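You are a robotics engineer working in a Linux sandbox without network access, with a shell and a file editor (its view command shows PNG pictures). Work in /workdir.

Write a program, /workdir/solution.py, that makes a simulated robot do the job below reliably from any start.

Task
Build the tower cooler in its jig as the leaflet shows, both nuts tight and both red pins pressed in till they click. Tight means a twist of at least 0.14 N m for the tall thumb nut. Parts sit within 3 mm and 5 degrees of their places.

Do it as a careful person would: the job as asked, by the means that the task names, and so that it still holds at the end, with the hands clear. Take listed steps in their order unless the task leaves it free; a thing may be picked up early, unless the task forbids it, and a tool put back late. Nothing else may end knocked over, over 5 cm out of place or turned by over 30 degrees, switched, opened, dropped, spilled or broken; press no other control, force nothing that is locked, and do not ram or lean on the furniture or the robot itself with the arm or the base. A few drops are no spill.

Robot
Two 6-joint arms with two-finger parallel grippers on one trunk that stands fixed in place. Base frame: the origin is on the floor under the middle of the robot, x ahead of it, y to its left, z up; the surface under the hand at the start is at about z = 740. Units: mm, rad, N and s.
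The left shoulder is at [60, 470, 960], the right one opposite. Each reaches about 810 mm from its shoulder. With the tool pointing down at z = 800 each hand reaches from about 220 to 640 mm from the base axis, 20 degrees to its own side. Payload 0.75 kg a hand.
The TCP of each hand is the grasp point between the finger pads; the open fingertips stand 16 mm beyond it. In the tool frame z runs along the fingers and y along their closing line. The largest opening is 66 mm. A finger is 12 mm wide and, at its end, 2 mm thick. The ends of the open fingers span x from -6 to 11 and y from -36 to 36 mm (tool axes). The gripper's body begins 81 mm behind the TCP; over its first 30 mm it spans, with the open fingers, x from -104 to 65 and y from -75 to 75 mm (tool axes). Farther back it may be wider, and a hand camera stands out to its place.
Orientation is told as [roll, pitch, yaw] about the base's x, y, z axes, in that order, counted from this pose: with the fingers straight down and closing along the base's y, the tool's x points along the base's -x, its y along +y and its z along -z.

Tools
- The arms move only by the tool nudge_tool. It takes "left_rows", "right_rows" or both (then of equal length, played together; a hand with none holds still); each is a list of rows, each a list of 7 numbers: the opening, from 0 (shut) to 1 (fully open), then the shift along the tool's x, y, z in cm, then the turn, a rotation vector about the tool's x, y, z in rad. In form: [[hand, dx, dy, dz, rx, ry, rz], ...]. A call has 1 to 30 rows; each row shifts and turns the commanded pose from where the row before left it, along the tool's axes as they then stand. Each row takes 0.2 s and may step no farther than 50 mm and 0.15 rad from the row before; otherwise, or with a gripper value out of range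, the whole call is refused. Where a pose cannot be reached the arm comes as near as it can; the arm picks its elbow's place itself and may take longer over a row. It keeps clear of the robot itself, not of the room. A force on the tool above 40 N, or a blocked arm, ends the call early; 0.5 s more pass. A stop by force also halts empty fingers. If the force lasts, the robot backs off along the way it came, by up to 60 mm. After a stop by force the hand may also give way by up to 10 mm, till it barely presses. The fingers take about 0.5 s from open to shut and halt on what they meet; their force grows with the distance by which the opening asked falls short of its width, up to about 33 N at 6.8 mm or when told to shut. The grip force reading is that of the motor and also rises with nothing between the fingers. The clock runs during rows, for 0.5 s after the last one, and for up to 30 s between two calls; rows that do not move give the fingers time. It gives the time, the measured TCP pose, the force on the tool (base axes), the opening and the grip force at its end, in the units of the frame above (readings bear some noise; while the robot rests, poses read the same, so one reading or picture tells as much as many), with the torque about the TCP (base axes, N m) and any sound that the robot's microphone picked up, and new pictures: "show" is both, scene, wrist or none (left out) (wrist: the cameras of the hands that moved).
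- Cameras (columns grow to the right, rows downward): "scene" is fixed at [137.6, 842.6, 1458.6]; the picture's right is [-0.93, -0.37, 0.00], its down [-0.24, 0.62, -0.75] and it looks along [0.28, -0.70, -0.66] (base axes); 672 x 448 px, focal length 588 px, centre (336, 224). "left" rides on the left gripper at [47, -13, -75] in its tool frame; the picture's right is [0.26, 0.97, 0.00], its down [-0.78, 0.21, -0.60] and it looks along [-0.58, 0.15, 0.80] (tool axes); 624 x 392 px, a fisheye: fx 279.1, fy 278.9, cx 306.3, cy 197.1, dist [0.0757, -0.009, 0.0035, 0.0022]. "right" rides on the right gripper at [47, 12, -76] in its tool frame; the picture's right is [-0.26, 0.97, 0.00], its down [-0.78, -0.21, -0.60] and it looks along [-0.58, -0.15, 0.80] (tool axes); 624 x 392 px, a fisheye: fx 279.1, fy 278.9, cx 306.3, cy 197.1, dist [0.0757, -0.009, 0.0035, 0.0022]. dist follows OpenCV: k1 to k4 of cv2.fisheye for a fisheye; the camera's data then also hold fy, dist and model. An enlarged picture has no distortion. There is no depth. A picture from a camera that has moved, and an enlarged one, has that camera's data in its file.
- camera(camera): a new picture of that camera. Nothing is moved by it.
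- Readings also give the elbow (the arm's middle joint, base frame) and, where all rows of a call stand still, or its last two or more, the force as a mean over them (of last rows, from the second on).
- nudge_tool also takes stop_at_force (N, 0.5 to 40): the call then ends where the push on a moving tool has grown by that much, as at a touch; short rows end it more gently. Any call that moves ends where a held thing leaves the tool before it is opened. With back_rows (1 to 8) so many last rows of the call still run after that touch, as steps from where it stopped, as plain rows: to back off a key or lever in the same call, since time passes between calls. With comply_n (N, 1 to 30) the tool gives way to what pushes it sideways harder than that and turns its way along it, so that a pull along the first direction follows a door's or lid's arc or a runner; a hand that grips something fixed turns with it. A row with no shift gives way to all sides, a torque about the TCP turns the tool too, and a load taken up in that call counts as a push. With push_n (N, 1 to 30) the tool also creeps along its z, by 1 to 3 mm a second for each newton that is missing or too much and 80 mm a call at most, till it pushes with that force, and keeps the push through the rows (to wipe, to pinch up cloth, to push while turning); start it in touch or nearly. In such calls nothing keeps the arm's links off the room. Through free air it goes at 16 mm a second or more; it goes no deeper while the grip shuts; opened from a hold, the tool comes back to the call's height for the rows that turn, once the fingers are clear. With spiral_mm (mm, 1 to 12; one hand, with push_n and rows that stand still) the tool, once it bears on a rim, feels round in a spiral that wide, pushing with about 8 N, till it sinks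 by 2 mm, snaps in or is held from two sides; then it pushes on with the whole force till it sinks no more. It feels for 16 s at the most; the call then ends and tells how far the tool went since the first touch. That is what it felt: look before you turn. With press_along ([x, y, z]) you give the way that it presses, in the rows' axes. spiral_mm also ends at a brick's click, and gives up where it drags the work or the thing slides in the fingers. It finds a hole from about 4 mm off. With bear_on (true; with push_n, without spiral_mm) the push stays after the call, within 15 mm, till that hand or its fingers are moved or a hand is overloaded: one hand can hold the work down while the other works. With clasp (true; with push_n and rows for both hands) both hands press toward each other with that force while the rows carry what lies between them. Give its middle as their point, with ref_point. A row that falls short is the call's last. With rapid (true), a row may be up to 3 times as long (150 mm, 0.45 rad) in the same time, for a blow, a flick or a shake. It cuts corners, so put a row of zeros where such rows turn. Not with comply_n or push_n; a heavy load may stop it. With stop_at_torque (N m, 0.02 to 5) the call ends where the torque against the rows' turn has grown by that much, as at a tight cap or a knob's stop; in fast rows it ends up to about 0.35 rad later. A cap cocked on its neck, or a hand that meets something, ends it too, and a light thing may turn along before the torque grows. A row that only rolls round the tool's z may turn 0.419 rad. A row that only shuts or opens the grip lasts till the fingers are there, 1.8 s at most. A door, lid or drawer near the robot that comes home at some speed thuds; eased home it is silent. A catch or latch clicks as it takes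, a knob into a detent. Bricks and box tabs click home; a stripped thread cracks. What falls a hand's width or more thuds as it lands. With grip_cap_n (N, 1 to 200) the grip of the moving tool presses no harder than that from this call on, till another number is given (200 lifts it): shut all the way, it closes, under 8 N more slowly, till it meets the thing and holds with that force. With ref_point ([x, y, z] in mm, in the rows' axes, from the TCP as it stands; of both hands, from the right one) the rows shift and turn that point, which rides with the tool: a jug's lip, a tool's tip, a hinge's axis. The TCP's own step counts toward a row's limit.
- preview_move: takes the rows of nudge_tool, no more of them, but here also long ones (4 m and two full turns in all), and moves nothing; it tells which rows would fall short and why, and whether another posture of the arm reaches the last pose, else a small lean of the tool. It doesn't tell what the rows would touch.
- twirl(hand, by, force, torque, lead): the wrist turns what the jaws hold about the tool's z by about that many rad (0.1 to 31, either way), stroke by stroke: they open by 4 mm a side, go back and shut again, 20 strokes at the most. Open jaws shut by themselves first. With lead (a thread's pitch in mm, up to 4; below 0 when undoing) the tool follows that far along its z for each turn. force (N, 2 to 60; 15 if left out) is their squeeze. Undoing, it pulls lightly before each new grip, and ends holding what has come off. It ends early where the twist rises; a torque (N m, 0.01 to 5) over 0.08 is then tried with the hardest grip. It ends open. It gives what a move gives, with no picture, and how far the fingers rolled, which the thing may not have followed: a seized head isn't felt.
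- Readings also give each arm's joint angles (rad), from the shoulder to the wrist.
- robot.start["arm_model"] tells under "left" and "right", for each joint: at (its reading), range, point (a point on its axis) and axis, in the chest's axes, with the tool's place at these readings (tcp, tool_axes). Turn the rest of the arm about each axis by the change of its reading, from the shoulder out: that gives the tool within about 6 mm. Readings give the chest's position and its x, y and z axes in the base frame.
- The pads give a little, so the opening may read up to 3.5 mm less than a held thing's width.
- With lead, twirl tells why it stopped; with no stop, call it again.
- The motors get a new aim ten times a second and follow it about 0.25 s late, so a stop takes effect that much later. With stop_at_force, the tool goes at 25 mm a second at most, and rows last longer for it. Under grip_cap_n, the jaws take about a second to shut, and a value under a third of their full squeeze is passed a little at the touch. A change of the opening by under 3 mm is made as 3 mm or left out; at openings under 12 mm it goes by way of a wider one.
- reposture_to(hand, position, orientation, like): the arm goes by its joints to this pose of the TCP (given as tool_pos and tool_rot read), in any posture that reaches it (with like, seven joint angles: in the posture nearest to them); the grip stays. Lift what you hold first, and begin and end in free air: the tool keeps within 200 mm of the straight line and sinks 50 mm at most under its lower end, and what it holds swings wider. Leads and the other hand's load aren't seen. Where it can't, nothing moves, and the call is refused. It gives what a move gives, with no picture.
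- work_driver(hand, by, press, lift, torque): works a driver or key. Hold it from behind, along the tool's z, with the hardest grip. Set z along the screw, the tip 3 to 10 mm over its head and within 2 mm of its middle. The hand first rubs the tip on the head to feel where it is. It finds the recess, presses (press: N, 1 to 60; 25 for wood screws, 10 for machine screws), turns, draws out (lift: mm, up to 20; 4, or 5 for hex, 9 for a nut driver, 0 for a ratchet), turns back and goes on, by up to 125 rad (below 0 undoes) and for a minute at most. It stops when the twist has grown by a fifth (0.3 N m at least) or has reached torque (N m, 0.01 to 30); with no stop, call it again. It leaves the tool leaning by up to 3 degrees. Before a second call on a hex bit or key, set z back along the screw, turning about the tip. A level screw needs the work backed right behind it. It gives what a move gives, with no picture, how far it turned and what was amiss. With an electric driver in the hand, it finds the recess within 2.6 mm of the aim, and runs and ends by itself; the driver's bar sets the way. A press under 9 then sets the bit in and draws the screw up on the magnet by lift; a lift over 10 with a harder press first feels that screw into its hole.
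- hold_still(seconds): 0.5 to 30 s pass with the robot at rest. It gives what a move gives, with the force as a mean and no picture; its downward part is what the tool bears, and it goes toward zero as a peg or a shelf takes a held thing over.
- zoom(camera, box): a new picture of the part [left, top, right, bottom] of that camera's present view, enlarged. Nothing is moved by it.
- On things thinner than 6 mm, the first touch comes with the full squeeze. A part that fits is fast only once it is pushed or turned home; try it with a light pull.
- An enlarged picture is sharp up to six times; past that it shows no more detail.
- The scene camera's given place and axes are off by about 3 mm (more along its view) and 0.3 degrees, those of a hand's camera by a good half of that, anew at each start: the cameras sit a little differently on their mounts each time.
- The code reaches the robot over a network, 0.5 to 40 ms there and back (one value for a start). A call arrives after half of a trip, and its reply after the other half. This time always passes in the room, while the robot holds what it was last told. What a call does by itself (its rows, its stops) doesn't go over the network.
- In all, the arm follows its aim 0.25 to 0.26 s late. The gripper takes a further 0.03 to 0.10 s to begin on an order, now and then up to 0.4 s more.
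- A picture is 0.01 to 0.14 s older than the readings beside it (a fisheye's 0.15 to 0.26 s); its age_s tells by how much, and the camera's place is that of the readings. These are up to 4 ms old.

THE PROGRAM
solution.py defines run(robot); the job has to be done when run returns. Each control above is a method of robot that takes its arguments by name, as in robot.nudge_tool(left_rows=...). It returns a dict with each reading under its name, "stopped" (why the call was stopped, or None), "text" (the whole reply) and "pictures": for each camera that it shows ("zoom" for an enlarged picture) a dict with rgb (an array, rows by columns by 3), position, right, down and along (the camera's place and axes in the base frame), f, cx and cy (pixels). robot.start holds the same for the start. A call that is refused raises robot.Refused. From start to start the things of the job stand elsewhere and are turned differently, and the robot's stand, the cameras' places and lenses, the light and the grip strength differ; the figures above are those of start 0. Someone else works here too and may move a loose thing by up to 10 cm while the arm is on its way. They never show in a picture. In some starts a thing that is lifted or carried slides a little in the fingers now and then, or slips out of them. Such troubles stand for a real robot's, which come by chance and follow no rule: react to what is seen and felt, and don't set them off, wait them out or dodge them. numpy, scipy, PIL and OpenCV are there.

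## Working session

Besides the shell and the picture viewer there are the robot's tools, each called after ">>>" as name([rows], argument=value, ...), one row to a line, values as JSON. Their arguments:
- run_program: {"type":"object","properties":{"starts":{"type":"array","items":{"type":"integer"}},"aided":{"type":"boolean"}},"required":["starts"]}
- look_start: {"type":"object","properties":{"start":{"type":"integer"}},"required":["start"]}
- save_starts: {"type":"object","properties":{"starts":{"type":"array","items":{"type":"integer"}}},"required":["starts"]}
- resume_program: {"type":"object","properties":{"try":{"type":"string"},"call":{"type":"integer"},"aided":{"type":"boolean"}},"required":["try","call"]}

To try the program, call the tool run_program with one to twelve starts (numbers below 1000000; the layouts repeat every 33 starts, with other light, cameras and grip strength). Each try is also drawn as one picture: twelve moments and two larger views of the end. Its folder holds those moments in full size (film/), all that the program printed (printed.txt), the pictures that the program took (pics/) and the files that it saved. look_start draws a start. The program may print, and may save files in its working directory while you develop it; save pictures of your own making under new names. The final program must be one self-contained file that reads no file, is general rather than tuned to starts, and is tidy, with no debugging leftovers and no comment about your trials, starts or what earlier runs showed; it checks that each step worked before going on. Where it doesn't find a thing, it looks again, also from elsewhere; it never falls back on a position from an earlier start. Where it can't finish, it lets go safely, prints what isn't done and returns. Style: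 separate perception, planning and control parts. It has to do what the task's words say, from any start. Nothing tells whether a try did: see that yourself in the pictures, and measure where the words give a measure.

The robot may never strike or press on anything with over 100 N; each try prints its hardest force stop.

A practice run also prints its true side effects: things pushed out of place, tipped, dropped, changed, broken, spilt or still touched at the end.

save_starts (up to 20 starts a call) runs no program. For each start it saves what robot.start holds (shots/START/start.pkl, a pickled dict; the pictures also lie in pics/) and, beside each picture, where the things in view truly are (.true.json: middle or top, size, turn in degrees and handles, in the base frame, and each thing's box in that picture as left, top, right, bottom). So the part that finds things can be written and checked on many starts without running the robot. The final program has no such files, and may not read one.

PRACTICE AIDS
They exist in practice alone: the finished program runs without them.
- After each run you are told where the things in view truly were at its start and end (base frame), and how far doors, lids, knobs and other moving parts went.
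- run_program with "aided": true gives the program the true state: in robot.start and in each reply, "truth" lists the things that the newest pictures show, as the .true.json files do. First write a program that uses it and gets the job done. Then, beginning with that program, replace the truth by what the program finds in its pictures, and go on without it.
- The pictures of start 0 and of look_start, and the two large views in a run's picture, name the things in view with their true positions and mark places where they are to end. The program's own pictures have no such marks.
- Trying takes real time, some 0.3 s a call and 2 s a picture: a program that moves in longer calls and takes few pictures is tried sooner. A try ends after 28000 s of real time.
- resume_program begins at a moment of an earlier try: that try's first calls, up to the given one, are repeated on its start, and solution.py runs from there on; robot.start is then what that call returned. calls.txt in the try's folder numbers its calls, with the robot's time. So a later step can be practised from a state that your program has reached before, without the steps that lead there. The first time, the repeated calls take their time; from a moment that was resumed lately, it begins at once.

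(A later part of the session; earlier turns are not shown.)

```bash
cd /workdir; ls; wc -l src/*.py; cat src/j_fasten.py
```

```text
dev
pics
runs
shots
solution.py
src
src_030
src_031
src_034
src_035
src_036
start0
v
   250 src/a_geometry.py
   267 src/b_parts.py
    84 src/c_kinematics.py
   173 src/d_edges.py
   240 src/e_world.py
   382 src/e_x_find.py
   168 src/e_xx_fallen.py
   104 src/e_y_tower.py
   468 src/f_plan.py
   206 src/g_arm.py
   214 src/h_scout.py
   293 src/i_handle.py
   127 src/j_fasten.py
   187 src/k_job.py
  3163 total


# =====================================================================================
# Control: turning the nuts and pressing the pins
# =====================================================================================

class Thread:
    """How far a nut still has to go, and the twists (N m) that it has shown.

    The pads of a leaning hand rub on a free nut too, so only what goes beyond that counts."""

    PITCH, BEARING, FREE_RUNNING = 1.0, 0.15, 0.07

    def __init__(self, to_go):
        self.to_go, self.running, self.bearing = to_go, [], []

    def rubbing(self, lean):
        if len(self.running) < 3:
            return 0.35 * np.sin(lean)
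        return min(np.median(self.running[-40:]), 0.04 + 0.45 * np.sin(lean))

    def twist(self):
        """The twist that two sweeps have shown."""
        return sorted(self.bearing)[-2] if len(self.bearing) > 1 else 0.0

    def is_tight(self):
        """Whether the twist is over the 0.14 N m asked for; at first a good deal more is tried for."""
        return self.twist() >= np.interp(len(self.bearing), (2, 14, 50), (0.22, 0.17, 0.145))


def wring(arm, thread, T, span):
    """Turn a nut from T till it is tight or the fingers come off it: by long strokes till it bears,
    then by sweeps of a few degrees, in which the pads do not creep and the twist can be read.

    Its first turn is made with a gentle grip; a stretched arm, which wavers, bears down on it meanwhile."""
    def has_nut():
        return arm.hand.width > NUT_HEAD - (2.7 if arm.opening else 9)

    def squeeze_and_roll(opening, start, end, **options):
        if not has_nut():
            return 0.0
        stopped = arm.roll(opening, end, **options)["stopped"]
        debug("wrung", round(thread.to_go, 2), round(np.degrees(end - start)), round(arm.twist(), 3), arm.hand.width, arm.reply[arm.name + "_grasp_force"], arm.force(), bool(stopped), carry(inv(T), arm.hand.where()[:3, 3]))
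        if stopped or not has_nut():
            return 0.11
        thread.to_go -= thread.PITCH * 0.95 * np.cos(lean) * (end - start) / (2 * np.pi)
        return (arm.twist() - thread.rubbing(lean)) * (1 + 0.6 * np.sin(lean))

    wide, lean, doubt, first = NUT_HEAD + 6, lean_of(T), len(thread.bearing[:2]), thread.to_go
    sink = arm.give(T, -UP * np.interp(arm.chain.span(T), (580, 595), (0, 10)))
    arm.poise(T)
    for dry in range(8):
        arm.roll(wide, (-1) ** dry * min(span / 2, rad(20)))
        if arm.centre(T) < 1.5 and dry > 1:
            break
    while not thread.is_tight() and has_nut() and thread.to_go > min(first, 0) - 3 and len(thread.bearing) < 90:
        sweeps = len(thread.bearing)
        short = doubt and (span > rad(35) or sweeps % 3 == 2)
        start = rad((-12, 0, -6)[sweeps % 3]) if short else -span / 2
        arm.roll(wide, start)
        arm.centre(T @ shift(z=1.5 * (sweeps > 12)))
        if short:
            twist = max(squeeze_and_roll(0.0, start + angle, start + angle + rad(4)) for angle in rad([0, 4, 8]))
        else:
            gentle = thread.to_go > first - 1 > 3
            limit = thread.BEARING * (1 + bool(doubt)) + thread.rubbing(lean)
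            opening = NUT_HEAD - 4.5 if gentle else 0.0
            twist = squeeze_and_roll(opening, start, span / 2, sink=sink * gentle, stop_at_torque=limit)
        if doubt:
            doubt = 2 if twist > thread.FREE_RUNNING else doubt - 1
            thread.bearing = thread.bearing + [twist] if doubt or thread.to_go < 0.5 else []
        elif twist > 0.1 or arm.hand.width < NUT_HEAD - 3 or thread.to_go < -1.2:
            doubt = 1
        else:
            thread.running.append(arm.twist())
    arm.roll(wide, 0.0)
    debug("twists", round(thread.to_go, 2), round(thread.rubbing(lean), 2), np.round(thread.bearing, 2))


def turn_nut(handler, seat, thread):
    """Set the fingers round the nut, turn it till it feels tight, and take them off again."""
    world, jig, nut = handler.world, handler.jig, handler.tower.parts[seat]
    hand, tools = best_stroke(world, nut, (jig.T @ seat.home)[:3, 3])
    if hand is None:
        raise Stuck("there is no room to turn a nut")
    span = rad(5) * (len(tools) - 1)
    middle, arm = inv(jig.T) @ tools[0] @ pose(rot_z(span / 2)), handler.scout.call(hand)
    debug("screw", hand.name, np.degrees(span), np.degrees(lean_of(middle)), hand.chain.span(jig.T @ middle))
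    arm.opening = NUT_HEAD + 6
    arm.travel(Room(world), arm.chain.joints(jig.T @ middle @ shift(z=-38)))
    for again in range(6):
        if handler.see_closely(arm, nut) < 0.15 and again:
            raise Mishap("the nut does not show on its stud")
        T = jig.T @ shift(*np.clip((nut.T - nut.home)[:2, 3], -1, 1)) @ middle
        for back in (26, 18, 11, 6, 2, 0):
            arm.ease(T @ shift(z=-back), back < 18)
        wring(arm, thread, T, min(span, rad(120)))
        arm.line(T @ shift(z=-38), 60, rest=1)
        if thread.is_tight():
            return
    raise Mishap("the nut has not become tight")


def screw_down(handler, seat):
    """Tighten the nut that stands on its stud, and see from the side that it has come down."""
    nut = handler.tower.parts[seat]
    nut.thread = nut.thread or Thread(seat.travel)
    for allowed in (1.3, 2.5, 4.0):
        turn_nut(handler, seat, nut.thread)
        handler.inspect(seat, aslant=rad(48))
        debug("nut height", handler.tower.height(seat))
        if handler.tower.height(seat) < allowed:
            print(f"the nut is tight, with a twist of {nut.thread.twist():.2f} N m")
            return
        nut.thread.to_go, nut.thread.bearing = handler.tower.height(seat), []
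    raise Mishap("the nut has not come down")


def press_home(handler, seat):
    """Press the pin that stands in its hole till it clicks, and see that it is down."""
    if not any(arm.clicks for arm in handler.scout.arms):
        handler.poke(seat, (8, 14, 20, 25, 29, 33))
    if not any(arm.clicks for arm in handler.scout.arms):
        raise Mishap("the pin has not clicked")
    if not handler.inspect(seat) and handler.tower.height(seat) > 4.5:
        raise Mishap("the pin has not gone down")
    print("the pin has clicked")
```

```bash
cd /workdir; cat src/f_plan.py; cat src/e_y_tower.py
```

```text
# =====================================================================================
# Planning: room, viewpoints, routes and grips
# =====================================================================================

class Mishap(Exception):
    """A step went otherwise than planned; it may work when tried again."""


TRUNK = (Shape().box((0, 181), 600, (TABLE, 845))
         .box((0, 140), (380, 560), (845, 960)).box((0, 140), (-560, -380), (845, 960)).done(50))
HAND_CLOUD = palm_shape().add(*fingers_at(FULL_OPENING)[0]).add(*fingers_at(FULL_OPENING)[1]).done(16).cloud


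def lean_of(T):
    return np.arccos(np.clip(-T[..., 2, 2], -1, 1))


class Room:
    """The space that the things leave free as they stand now, above the given floor."""

    def __init__(self, world, apart=(), floor=TABLE, spare=2.0, more=()):
        self.clouds = [carry(thing.where(), thing.shape.cloud) for thing in world.things
                       if thing not in apart and not isinstance(thing.parent, Hand)] + list(more)
        self.lows = np.reshape([cloud.min(0) for cloud in self.clouds], (-1, 3))
        self.highs = np.reshape([cloud.max(0) for cloud in self.clouds], (-1, 3))
        self.floor, self.spare = floor, spare

    def distance(self, shape, W, limit, floor_spare=0.0):
        corners = carry(W, shape.corners)
        low, high = corners.min(0), corners.max(0)
        least = min(limit, low[2] - self.floor + floor_spare)
        for index in np.flatnonzero((self.lows < high + limit).all(1) & (self.highs > low - limit).all(1)):
            cloud = self.clouds[index]
            cloud = cloud[((cloud > low - limit) & (cloud < high + limit)).all(1)]
            if len(cloud) and least > -3:
                least = min(least, shape.distance(carry(inv(W), cloud), max(least, 0.1)))
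        return least

    def highest(self, spot, reach):
        """The height of the highest thing near the spot."""
        return max((height_near(cloud, spot, reach) for cloud in self.clouds), default=TABLE)

    def clearance(self, chain, q, opening, limit=8.0, load=None):
        """The room round the arm; the farther a link is from the fingers, the more it needs."""
        forearm, T, _, _ = chain.links(q)
        bodies = [(shape, T @ U, 0.0, 3.0) for shape, U in fingers_at(opening)]
        bodies += [(PALM, T, self.spare, 0.0), (FOREARM, forearm, 10.0, 0.0)]
        limit = TRUNK.distance(carry(chain.pose(q - chain.offset.value), HAND_CLOUD), limit + 2) - 2
        if load is not None:
            bodies.append((load.shape, T @ load.T, 0.0, 0.0))
            limit = TRUNK.distance(carry(T @ load.T, load.shape.corners), limit)
        for shape, W, spare, floor_spare in bodies:
            limit = min(limit, self.distance(shape, W, limit + spare, floor_spare) - spare)
            if limit < -2:
                break
        return limit


def neighbours(world, thing, within):
    """The loose parts that come so near the thing."""
    cloud = carry(thing.where(), thing.shape.cloud)
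    return [other for other in world.things if other is not thing and other.parent is None and other.kind in PARTS
            and other.shape.distance(carry(inv(other.T), cloud), within) < within]


def is_covered(world, thing):
    """Whether a loose part lies on the thing."""
    room = Room(world, set(world.things) - set(neighbours(world, thing, 4)), floor=0)
    return any(room.distance(thing.shape, shift(z=rise) @ thing.where(), 1) < -1.5 for rise in (5, 10, 16))


def steepness(way):
    """The cost of looking at something from this way, when a view from straight above is best."""
    return (np.arccos(min(way[2], 1)) / 0.4) ** 2


def slant(way, best=rad(25)):
    """The same, when a view from aside is best."""
    return ((np.arccos(min(way[2], 1)) - best) / 0.25) ** 2


def viewpoint(room, hand, point, distance, unlike=(), dislike=steepness):
    """Joint angles at which the camera sees the point from a way that is liked, and unlike from these tool poses."""
    chain, eye, squint = hand.chain, hand.mount.T[:3, 3], rad(14)
    back = np.arctan2(*(chain.shoulder - point)[1::-1])
    ways = [(0.0, 0.0)] + list(itertools.product(rad([14, 27, 40, 52]), back + rad([0, 45, -45, 100, -100, 180])))
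    turns = np.array([rot_z(side) @ rot_y(tilt) @ rot_z(roll) @ POINTING_DOWN @ rot_y(squint)
                      for tilt, side in ways for roll in rad(24) * np.arange(15)])
    poses = np.array([pose(R, point - R @ (eye + distance * rot_y(-squint)[:, 2])) for R in turns])
    angles, rays = chain.joints(poses), turns @ rot_y(-squint)[:, 2]
    cost = chain.strain(poses) + np.repeat([dislike(-ray) for ray in rays[::15]], 15)
    cost += 0.4 * np.abs(angles - hand.joints()).max(1)
    for T in unlike:
        cost += 3 * np.exp(np.einsum("ijk,jk->i", turns, T[:3, :3]) - 3)
        cost += 2 * np.exp(-(np.linalg.norm(rays - T[:3, :3] @ rot_y(-squint)[:, 2], axis=1) / 0.25) ** 2)
    for index in np.argsort(cost)[:60]:
        if np.isfinite(cost[index]) and room.clearance(chain, angles[index], FULL_OPENING, 25) > 20:
            return angles[index]
    return None


def between(chain, a, b, pitch=12.0):
    """Joint angles from a to b, b included, in small steps of the tool."""
    travel = norm(chain.pose(a)[:3, 3] - chain.pose(b)[:3, 3]) + 150 * np.abs(b - a).max()
    return list(np.linspace(a, b, int(travel / pitch) + 2)[1:])


def straight(chain, A, B, pitch=5.0):
    """Joint angles along the tool's straight line from A to B, B included."""
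    change = gap(A, B)
    count = int((norm(change[:3]) + 150 * norm(change[3:])) / pitch) + 1
    return list(chain.joints(np.array([A @ step(change * t) for t in np.arange(1, count + 1) / count]), 602))


def route(room, hand, start, end, opening):
    """The lowest way between two postures that keeps clear of everything."""
    chain = hand.chain
    A, B = chain.pose(start), chain.pose(end)
    if norm(A[:3, 3] - B[:3, 3]) < 1 and np.abs(start - end).max() < 0.01:
        return [end]
    roomy = 14.0
    ends = [room.clearance(chain, q, opening, roomy, hand.load) for q in (start, end)]

    def free(path, widening):
        tools = np.array([chain.pose(q)[:3, 3] for q in [start] + path])
        turns = np.abs(np.diff([start] + path, axis=0)).max(1)
        run = np.cumsum(np.linalg.norm(np.diff(tools, axis=0), axis=1) + 60 * turns)
        need = np.minimum(roomy, np.minimum(ends[0] + widening * run, ends[1] + widening * (run[-1] - run)) - 1.5)
        need = np.maximum(need, min(*ends, 3.5) - 1.5)
        order = np.argsort(np.arange(len(path)) * 0.618 % 1)
        return all(room.clearance(chain, path[i], opening, max(need[i], 0) + 0.5, hand.load) >= need[i] for i in order)

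    def rise(T, level, backwards):
        way = -T[:3, 2] if backwards else UP
        return shift(*(way * max(level - T[2, 3], 0) / max(way[2], 0.5))) @ T

    lowest = min(A[2, 3], B[2, 3])
    levels = lowest + np.array([0, 25, 55, 90, 130, 175, 230, 300])
    for widening, level, backwards in itertools.product((0.08, 0.02, -0.03), levels, (False, True)):
        up, down = (straight(chain, T, rise(T, level, backwards), 10) for T in (A, B))
        path = up + between(chain, up[-1], down[-1]) + down[-2::-1] + [end]
        if (widening < 0 or chain.play(np.array(path)).min() > -0.05) and free(path, widening):
            return path
    raise Mishap(f"no free way for the {hand.name} hand")


def present_grip(hand):
    """The grip in which the hand holds its load, as a list."""
    return [Grip(inv(hand.load.T), hand.width, 0)]


class Holds:
    """What it costs one hand to hold a kind of part at each of some poses, by each of its grips.

    The tool has to get to the given heights over the pose and `back` behind it. Reach is
    weighed at once; room is checked only for the holds that come into question.
    Grips that are given have been taken already, and make do with less room."""

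    def __init__(self, room, hand, kind, poses, heights, back, gap_mm, lean_weight, grips=None):
        self.room, self.hand, self.heights, self.back, self.gap = room, hand, heights, back, gap_mm
        self.grips, self.need = (kind.grips, 0.8) if grips is None else (grips, -0.7)
        self.parts = np.array(poses)[:, None] @ kind.twins
        self.tools = self.parts[:, None] @ np.array([grip.T for grip in self.grips])[:, None]
        lean = lean_of(self.tools)
        self.cost = np.where(lean < rad(80), lean_weight * lean ** 2, np.inf)
        for cost, tools in zip(self.cost, self.tools):
            able = np.isfinite(cost)
            cost[able] += np.max([hand.chain.strain(T) for T in self.stations(tools[able])], axis=0)
        for T in hand.shunned:
            near = np.linalg.norm(self.tools[..., :3, 3] - T[:3, 3], axis=-1) < 70
            self.cost += 6 * near * np.exp(4 * (np.einsum("...jk,jk", self.tools[..., :3, :3], T[:3, :3]) - 3))
        self.checked = np.zeros(self.cost.shape, bool)

    def stations(self, T):
        return [shift(z=h) @ T for h in self.heights] + ([T @ shift(z=-self.back)] if self.back else [])

    def best(self):
        """The least cost for each pose and grip."""
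        return self.cost.min(2)

    def cheapest(self, extra=0.0):
        """The index of the best hold, with an extra cost for each pose; None if there is none."""
        while True:
            costs = self.best() + np.reshape(extra, (-1, 1))
            place, grip = np.unravel_index(costs.argmin(), costs.shape)
            if not np.isfinite(costs.min()):
                return None
            if self.confirm(place, grip):
                return self.choice(place, grip)

    def choice(self, place, grip):
        return place, grip, int(self.cost[place, grip].argmin())

    def confirm(self, place, grip):
        """Whether the best twin's cost already counts its room; if not, it does from now on."""
        index, chain = self.choice(place, grip), self.hand.chain
        if self.checked[index]:
            return True
        room, width = 5.0, self.grips[grip].width
        tool, wide = self.tools[index], min(width + 2 * self.gap, FULL_OPENING)
        on_the_way = [(tool @ shift(z=-back), wide) for back in np.arange(14, self.back, 14)]
        for T, opening in [*itertools.product(self.stations(tool), (wide, width - 2)), *on_the_way]:
            room = min(room, self.room.clearance(chain, chain.joints(T), opening, room)) if room > self.need else room
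        self.cost[index] += ((5 - room) / 2.5) ** 2 if room > self.need else np.inf
        self.checked[index] = True
        return False


class Transfer:
    """One hand's move of a part from one of the `take` poses to one of the `put` poses, in one grip."""

    def __init__(self, take, put):
        self.take, self.put, self.hand = take, put, take.hand
        self.liking = np.array([grip.cost for grip in take.grips])

    def costs(self):
        """The cost for each pair of poses and each grip."""
        return self.take.best()[:, None] + self.put.best()[None] + self.liking

    def confirm(self, source, target, grip):
        return self.take.confirm(source, grip) and self.put.confirm(target, grip)

    def plan(self, source, target, grip, cost):
        index, part, chosen = self.take.choice(source, grip), self.take.parts[source, 0], self.take.grips[grip]
        grip = Grip(inv(part) @ self.take.tools[index], chosen.width, chosen.cost)
        return Move(self.hand, grip, self.put.parts[target, 0], cost)


class Move:
    """Which hand takes a part in which grip, and where it puts it."""

    def __init__(self, hand, grip, target, cost):
        self.hand, self.grip, self.target, self.cost = hand, grip, target, cost


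def cheapest(*stages):
    """The first move of the best chain, or None. A stage holds each hand's transfer, and ends where the next begins."""
    while True:
        costs, onward = [np.array([transfer.costs() for transfer in stage]) for stage in stages], [np.zeros(1)]
        for cost in costs[::-1]:
            onward.insert(0, (cost.min((0, 3)) + onward[0]).min(1))
        if not np.isfinite(onward[0][0]):
            return None
        source, chain = 0, []
        for stage, cost, rest in zip(stages, costs, onward[1:]):
            total = cost[:, source] + rest[:, None]
            which, target, grip = np.unravel_index(total.argmin(), total.shape)
            chain.append((stage[which], source, target, grip))
            source = target
        if all(transfer.confirm(*index) for transfer, *index in chain):
            return chain[0][0].plan(*chain[0][1:], float(onward[0][0]))


class Planner:
    """Chooses how to get a part to its seat."""

    BACK_OFF, PICK_GAP, RELEASE_GAP = 55.0, 5.0, 3.0

    def __init__(self, world, table):
        self.world, self.table = world, table

    def taking(self, room, hand, kind, poses, lift=30.0):
        return Holds(room, hand, kind, poses, (0, lift), self.BACK_OFF, self.PICK_GAP, 2.0)

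    def seating(self, room, hand, seat, target, grips=None):
        """A fan is best held by its faces, so that its foot cannot swing into the fins."""
        heights = seat.short, (seat.short + seat.entry) / 2, seat.entry + 25
        holds = Holds(room, hand, seat.kind, [target], heights, 0, self.RELEASE_GAP, 4.0, grips)
        holds.cost += 10 * (seat.kind is FAN) * np.abs([[grip.T[1, 1]] for grip in holds.grips])
        return holds

    def laying(self, room, hand, kind, poses, grips=None):
        holds = Holds(room, hand, kind, poses, (0, 30), 0, self.PICK_GAP, 2.0, grips)
        holds.cost += self.table.brink(np.array(poses)[:, :3, 3])[:, None, None]
        return holds

    def free_spots(self, room, kind, near):
        """Yield points on the table that may have room for the kind, the nearest and roomiest first."""
        table, taken = self.table, np.ones(self.table.SIZE, np.uint8)
        for cloud in room.clouds:
            taken[table.cells(cloud)] = 0
        free = cv2.distanceTransform(cv2.erode(taken, np.ones((3, 3))), cv2.DIST_L2, 5) * table.CELL + table.CELL
        free = np.minimum(free, table.inland - 10)
        cost = np.linalg.norm(table.points[..., :2] - near[:2], axis=2) + 20 * table.brink(table.points)
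        cost += 3 * np.maximum(kind.shape.radius + 30 - free, 0)
        cost[free < kind.shape.radius / 2 + 12] = np.inf
        while np.isfinite(cost.min()):
            spot = table.points[np.unravel_index(cost.argmin(), cost.shape)]
            cost[np.linalg.norm(table.points - spot, axis=2) < 45] = np.inf
            yield spot

    def resting_poses(self, room, thing, near):
        """Where the thing could wait: a pipe in the rack, and any part at free spots, turned every way."""
        kind, poses, upward = thing.kind, [], thing.where()[2, 2]
        if kind is PIPE:
            slots = [self.world.all(RACK)[0].T @ shift(x, 0, 4.5) for x in RACK_PLACES]
            others = [pipe.where()[:3, 3] for pipe in self.world.all(PIPE) if pipe is not thing]
            poses = [W for W in slots if all(norm(other - W[:3, 3]) > 15 for other in others)]
< truncated lines 301-314 >
...k
        return poses

    def leaving_poses(self, room, thing):
        """Where a held thing could be left just as it leans now: at free spots, on the table or a little over it."""
        W, middle = thing.where(), thing.middle()
        W = shift(-middle[0], -middle[1], -carry(W, thing.shape.corners)[:, 2].min()) @ W
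        spots = itertools.islice(self.free_spots(room, thing.kind, middle), 5)
        ways = itertools.product(spots, rad(np.arange(0, 360, 45)), (0, 8))
        return [pose(rot_z(yaw), spot + height * UP) @ W for spot, yaw, height in ways]

    def shut_in(self, thing, tower):
        """Whether no hand could take the thing once these clouds stand in the jig, even with all other parts gone."""
        later = Room(self.world, [other for other in self.world.things if other.kind in PARTS], more=tower)
        return not any(self.taking(later, hand, thing.kind, [thing.where()]).cheapest() for hand in self.world.hands)

    def huddle(self, thing, shove):
        """The thing and, with `shove`, the loose parts that lie against it, which the fingers may push aside."""
        return [thing] + (neighbours(self.world, thing, 12) if shove else [])

    def pulls(self, thing, room):
        """The shifts along the table for which the thing has room."""
        W, middle = thing.where(), thing.middle()
        need = min(2.0, room.distance(thing.shape, W, 4, 20) - 1)
        margin = 45 if self.table.carries(middle, 50) else 14

        def free(pull):
            roomy = room.distance(thing.shape, shift(*pull) @ W, 4, 20) > need
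            return roomy and self.table.carries(middle + 1.2 * pull, margin)

        rays = [[rot_z(way)[:, 0] * length for length in range(10, 161, 10)] for way in rad(np.arange(0, 360, 15))]
        return np.reshape([pull for ray in rays for pull in list(itertools.takewhile(free, ray))[1:]], (-1, 3))

    def drag(self, thing, partway=False, shove=False):
        """For a thing that no grip reaches: a hand, its pose with the fingertips on the thing, and a level shift.

        Best is a shift to where the thing can be gripped. With `partway`, one toward the place that the hands
        reach well will do; with `shove`, one that pushes other parts aside."""
        world, room = self.world, Room(self.world, self.huddle(thing, shove))
        pulls, spots, options = self.pulls(thing, room), thing.top_spots(), []
        for hand in world.hands if len(pulls) else ():
            if best_poke(room, hand, spots, (30 * UP, 0 * UP), 52)[1] is None:
                continue
            gain = norm(thing.middle()[:2] - self.meeting_place(hand))
            gain -= np.linalg.norm((thing.middle() + pulls)[:, :2] - self.meeting_place(hand), axis=1)
            options += [(60 - gain[index] / 10, hand, pulls[index]) for index in np.flatnonzero(gain * partway > 8)]
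            for taker in world.hands:
                holds = self.taking(room, taker, thing.kind, [shift(*pull) @ thing.where() for pull in pulls])
                for hold in itertools.islice(iter(lambda: holds.cheapest(np.linalg.norm(pulls, axis=1) / 30), None), 3):
                    options.append((holds.cost[hold] + norm(pulls[hold[0]]) / 30, hand, pulls[hold[0]]))
                    holds.cost[np.linalg.norm(pulls - pulls[hold[0]], axis=1) < 25] = np.inf
        tried = []
        for _, hand, pull in sorted(options, key=lambda option: option[0]):
            if len(tried) < 30 and all(other is not hand or norm(pull - before) > 18 for other, before in tried):
                tried.append((hand, pull))
                way = np.linspace(0 * pull, pull, int(norm(pull) / 22) + 2)
                T = best_poke(room, hand, spots, (30 * UP, *way), 52)[1]
                if T is not None:
                    return hand, T, pull
        return self.drag(thing, True, True) if partway and not shove else None

    @staticmethod
    def meeting_place(hand=None):
        """A point that both hands reach well, or this one a little better."""
        return np.array([310.0, -40.0 * hand.chain.side if hand else 0.0])

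    def moves(self, thing, seat, tower=(), shove=False):
        """The best direct move of the thing to its seat, and a function for the best first move of a relay.

        `tower` holds the clouds of what will have been built between the relay's two moves."""
        world, kind = self.world, thing.kind
        room, later = Room(world, [thing]), Room(world, [thing], more=tower)
        about = Room(world, self.huddle(thing, shove))
        takes = [self.taking(about, hand, kind, [thing.where()], 45.0 if thing.parent else 30.0)
                 for hand in world.hands]
        seats = [self.seating(later, hand, seat, world.all(JIG)[0].T @ seat.T) for hand in world.hands]

        def by_relay():
            reaching = [take.hand for take in takes if np.isfinite(take.cost).any()]
            poses = self.resting_poses(room, thing, self.meeting_place(reaching[0] if len(reaching) == 1 else None))
            if not poses:
                return None
            lays = [self.laying(room, hand, kind, poses) for hand in world.hands]
            retakes = [self.taking(later, hand, kind, poses) for hand in world.hands]
            first, second, last = (list(map(Transfer, *ends))
                                   for ends in ((takes, lays), (retakes, lays), (retakes, seats)))
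            return cheapest(first, last) or cheapest(first, second, last)

        return cheapest(list(map(Transfer, takes, seats))), by_relay

    def choose(self, things, seat, shove=False):
        """One of the things, its next move (None if no grip reaches it), and whether that leads to the seat."""
        things = [thing for thing in things if not is_covered(self.world, thing)] or things
        options = [(thing, *self.moves(thing, seat, shove=shove)) for thing in things]
        options.sort(key=lambda option: option[1].cost if option[1] else np.inf)
        first, direct, _ = options[0]
        if direct is None or direct.cost > 9:
            for thing, _, by_relay in options:
                move = by_relay()
                if move and (direct is None or move.cost + 3 < direct.cost):
                    return thing, move, False
        return (first, direct, True) if direct or shove else self.choose(things, seat, True)


def rolls_about(room, chain, axis, need):
    """The longest run of free tool poses that roll about the axis with the closing line nearly level."""
    tools = axis @ ROLLS
    angles, best = chain.joints(tools), []
    able = np.isfinite(chain.strain(tools)) & (np.abs(tools[:, 2, 1]) < np.sin(rad(10)))
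    free = [ok and room.clearance(chain, q, NUT_HEAD + 5, 4) > need for ok, q in zip(able, angles)]
    for first in np.flatnonzero(free):
        run, after = [first], (first + 1) % len(ROLLS)
        while len(run) < 34 and free[after] and (angles[after, 5] - angles[run[-1], 5]) * chain.side > 0:
            run, after = run + [after], (after + 1) % len(ROLLS)
        best = max(best, run, key=len)
    return tools[best]


def best_stroke(world, nut, foot):
    """The hand and the tool's poses for a long roll that turns the nut, with as little lean as reach allows.

    A deep grip well within reach is tried first, then ever tighter ones."""
    room, best = Room(world, [nut], spare=-1.5), (0.0, None, None)
    for height, reach, need, enough in ((25.5, 580, 2, 11), (29.5, 587, 2, 4), (29.5, 587, 1, 3),
                                        (30, 593, 1, 3), (31, 597, -0.5, 0)):
        for hand, side in itertools.product(world.hands, rad(np.arange(0, 360, 6))):
            axes = np.array([pose(rot_z(side) @ rot_y(lean) @ POINTING_DOWN, foot + height * UP)
                             for lean in rad(np.arange(40))])
            axes = axes @ shift(z=4 - FINGER_TIP)
            within = np.flatnonzero(hand.chain.span(axes) < reach)
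            if len(within) and (within[0] or not side):
                tools = rolls_about(room, hand.chain, axes[within[0]], need)
                merit = min(len(tools) - 1, 24) * (1 - 1.5 * lean_of(axes[within[0]]) ** 2 - 0.003 * within[0])
                if merit > best[0]:
                    best = merit, hand, tools
        if best[0] > enough:
            break
    debug("stroke", height, reach, need, best[0])
    return best[1:]


def best_poke(room, hand, points, shifts, most_lean):
    """The cost and the tool's pose at which the fingertips best bear on one of the points, with room for the shifts."""
    ways = itertools.product(*(rad(np.arange(0, end, by)) for end, by in ((most_lean + 1, 4), (360, 15), (360, 45))))
    turns = np.array([pose(rot_z(side) @ rot_y(lean) @ POINTING_DOWN @ rot_z(roll)) for lean, side, roll in ways])
    edges = np.c_[-np.tanh(turns[:, 2, :2] / 0.12) * (4.5, POKING_OPENING / 2 + 1), np.full(len(turns), FINGER_TIP)]
    turns[:, :3, 3] = -np.einsum("ijk,ik->ij", turns[:, :3, :3], edges)
    tools = np.concatenate([shift(*point) @ turns for point in points])
    cost = 6 * lean_of(tools) ** 2 + 12 * tools[:, 2, 1] ** 2
    cost += np.max([hand.chain.strain(shift(*by) @ tools) for by in shifts], axis=0)
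    for index in np.argsort(cost)[:min(600, np.isfinite(cost).sum())]:
        postures = (hand.chain.joints(shift(*by) @ tools[index]) for by in shifts[::-1])
        if all(room.clearance(hand.chain, q, POKING_OPENING, 4) > 3 for q in postures):
            return cost[index], tools[index]
    return np.inf, None


# =====================================================================================
# Perception: the tower so far, and the part in the hand
# =====================================================================================

class Tower:
    """The jig and the parts that have been put into it, by their seats."""

    def __init__(self, world):
        self.world, self.jig, self.parts = world, world.all(JIG)[0], {}

    def enter(self, seat, thing, target):
        """Note that the thing has been let go at this twin of the seat's pose."""
        self.parts[seat], thing.home, thing.thread = thing, seat.home @ inv(seat.T) @ target, None
        self.settle(seat, seat.travel)

    def settle(self, seat, height=0.0):
        """Take the seat's part to be in its place, but for the play that it has there."""
        thing = self.parts[seat]
        play = PIPE_IN_SLOT if thing.kind is PIPE else spread((0.5, 0.5, 0.2), (0.3, 0.3, 0.6))
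        self.world.put(thing, shift(z=height) @ thing.home, play, self.jig)

    def see(self, view, apart=None):
        """Fit the jig together with all that is built in it."""
        whole, parts = Shape().add(JIG.shape, pose()), [thing for thing in self.parts.values() if thing is not apart]
        for thing in parts:
            whole.add(thing.shape, thing.T)
        _fit = self.world.observe(view, self.jig, 0.3, shape=whole.done(1000), apart=parts)
        debug("jig fit", round(_fit.score, 2), _fit.samples, self.jig.T[:3, 3])

    def bias(self, view, seat):
        """How far the parts that guide into the seat stand off their places, at its mouth."""
        shifts = []
        for guide in (thing for thing in self.parts.values() if thing.kind is seat.guide):
            play = spread(0.1, (0.1, 0.4, 0.2)) if guide.kind is PIPE else spread((0.3, 0.3, 0), (0, 0, 0.2))
            self.world.loosen(guide, play)
            _fit = self.world.observe(view, guide, 0.5)
            shifts.append(carry(guide.T @ inv(guide.home), seat.mouth) - seat.mouth)
            debug("  guide", round(_fit.score, 2), _fit.samples, shifts[-1])
        return np.clip(np.mean(shifts or [np.zeros(3)], axis=0), -1.5, 1.5) * (1, 1, 0)

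    def locate(self, view, seat, expected):
        """Fit the seat's part at the expected height, or wherever it shows better; gives whether it is seen."""
        world, thing = self.world, self.parts[seat]

        def place(height):
            doubt = spread((0.8, 0.8, 1.2), 2.0) if height == expected else spread((1.5, 1.5, 2), 4)
            return world.put(thing, shift(z=height) @ thing.home, doubt, self.jig)

        def merit(height):
            fit = world.match(view, place(height))
            aside = norm(gap(self.jig.T @ thing.home, view.at @ fit.T)[:2])
            return fit.score * (aside < 6) + (height == expected) * (0.2 if thing.kind is PIPE else 0.06)

        self.see(view, thing)
        place(max([expected, *np.arange(0.01, seat.travel + seat.entry + 3, 3)], key=merit))
        fit = world.observe(view, thing, 0.42)
        debug("seated fit", round(fit.score, 2), fit.samples, show(gap(thing.home, thing.T)))
        debug_view(world, view, "seated")
        return fit.score >= 0.42 and self.height(seat) > -4.5

    def height(self, seat):
        """How high the seat's part is over its home."""
        return gap(self.parts[seat].home, self.parts[seat].T)[2]

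    def in_line(self, seat):
        """Whether the seat's part stands upright in its guides, at whatever height."""
        off = gap(self.parts[seat].home, self.parts[seat].T)
        return norm(off[:2]) < 2.8 and norm(off[3:5]) < rad(7)

    def sits(self, seat, height=0.0):
        """Whether the seat's part is at this height over its home."""
        thing = self.parts[seat]
        off = gap(shift(z=height) @ thing.home, thing.T)
        highest = 0.8 if thing.kind is FAN else 2.5
        return norm(off[:2]) < 2.5 and -3.5 < off[2] < highest and norm(off[3:]) < rad(4)


def play_in_grip(thing, shift_mm, turn_deg):
    """The covariance of a held part from its play about the pads, told in the tool's axes."""
    axes = adjoint(inv(thing.T) @ shift(z=FINGER_TIP - 5))
    return axes @ spread(np.array(shift_mm), np.array(turn_deg)) @ axes.T


def see_load(world, view, thing):
    """Fit the held part, which may have slid, swung or rolled in the fingers."""
    world.loosen(thing, play_in_grip(thing, (0.7, 0.1, 0.7), (0.4, 1.5, 0.4)))
    before = thing.T  # dev
    changes = [inv(thing.T) @ turn_about((0, 0, FINGER_TIP - 5), (0, swing, roll)) @ thing.T
               for swing in range(-24, 25, 6) for roll in ((0, -6, 6) if thing.kind is PIPE else (0,))]
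    fit = world.match_widely(view, thing, play_in_grip(thing, (3, 0.3, 3), (1.5, 9, 4)), changes, 0.7)
    if fit.score > 0.3:
        world.accept(view, thing, fit)
    debug("load fit", round(fit.score, 2), fit.samples, show(gap(inv(before), inv(thing.T))))


def match_lying(world, view, thing):
    """Fit a part on the table, which may have been nudged, and may lie tipped or on the edge of something."""
    world.loosen(thing, on_table(thing.T, 2.5, 6 if thing.kind.round else 2.5, 0))
    tilts = [turn_about(thing.shape.middle, 10 * rot_z(side)[:, 0] @ thing.T[:3, :3])
             for side in rad(np.arange(0, 360, 45))]
    on_end = thing.kind.round and abs(thing.T[2, 2]) > 0.99
    return world.match_widely(view, thing, about_middle(thing.shape, 2, 7), tilts, 0.0 if on_end else 0.55)
```

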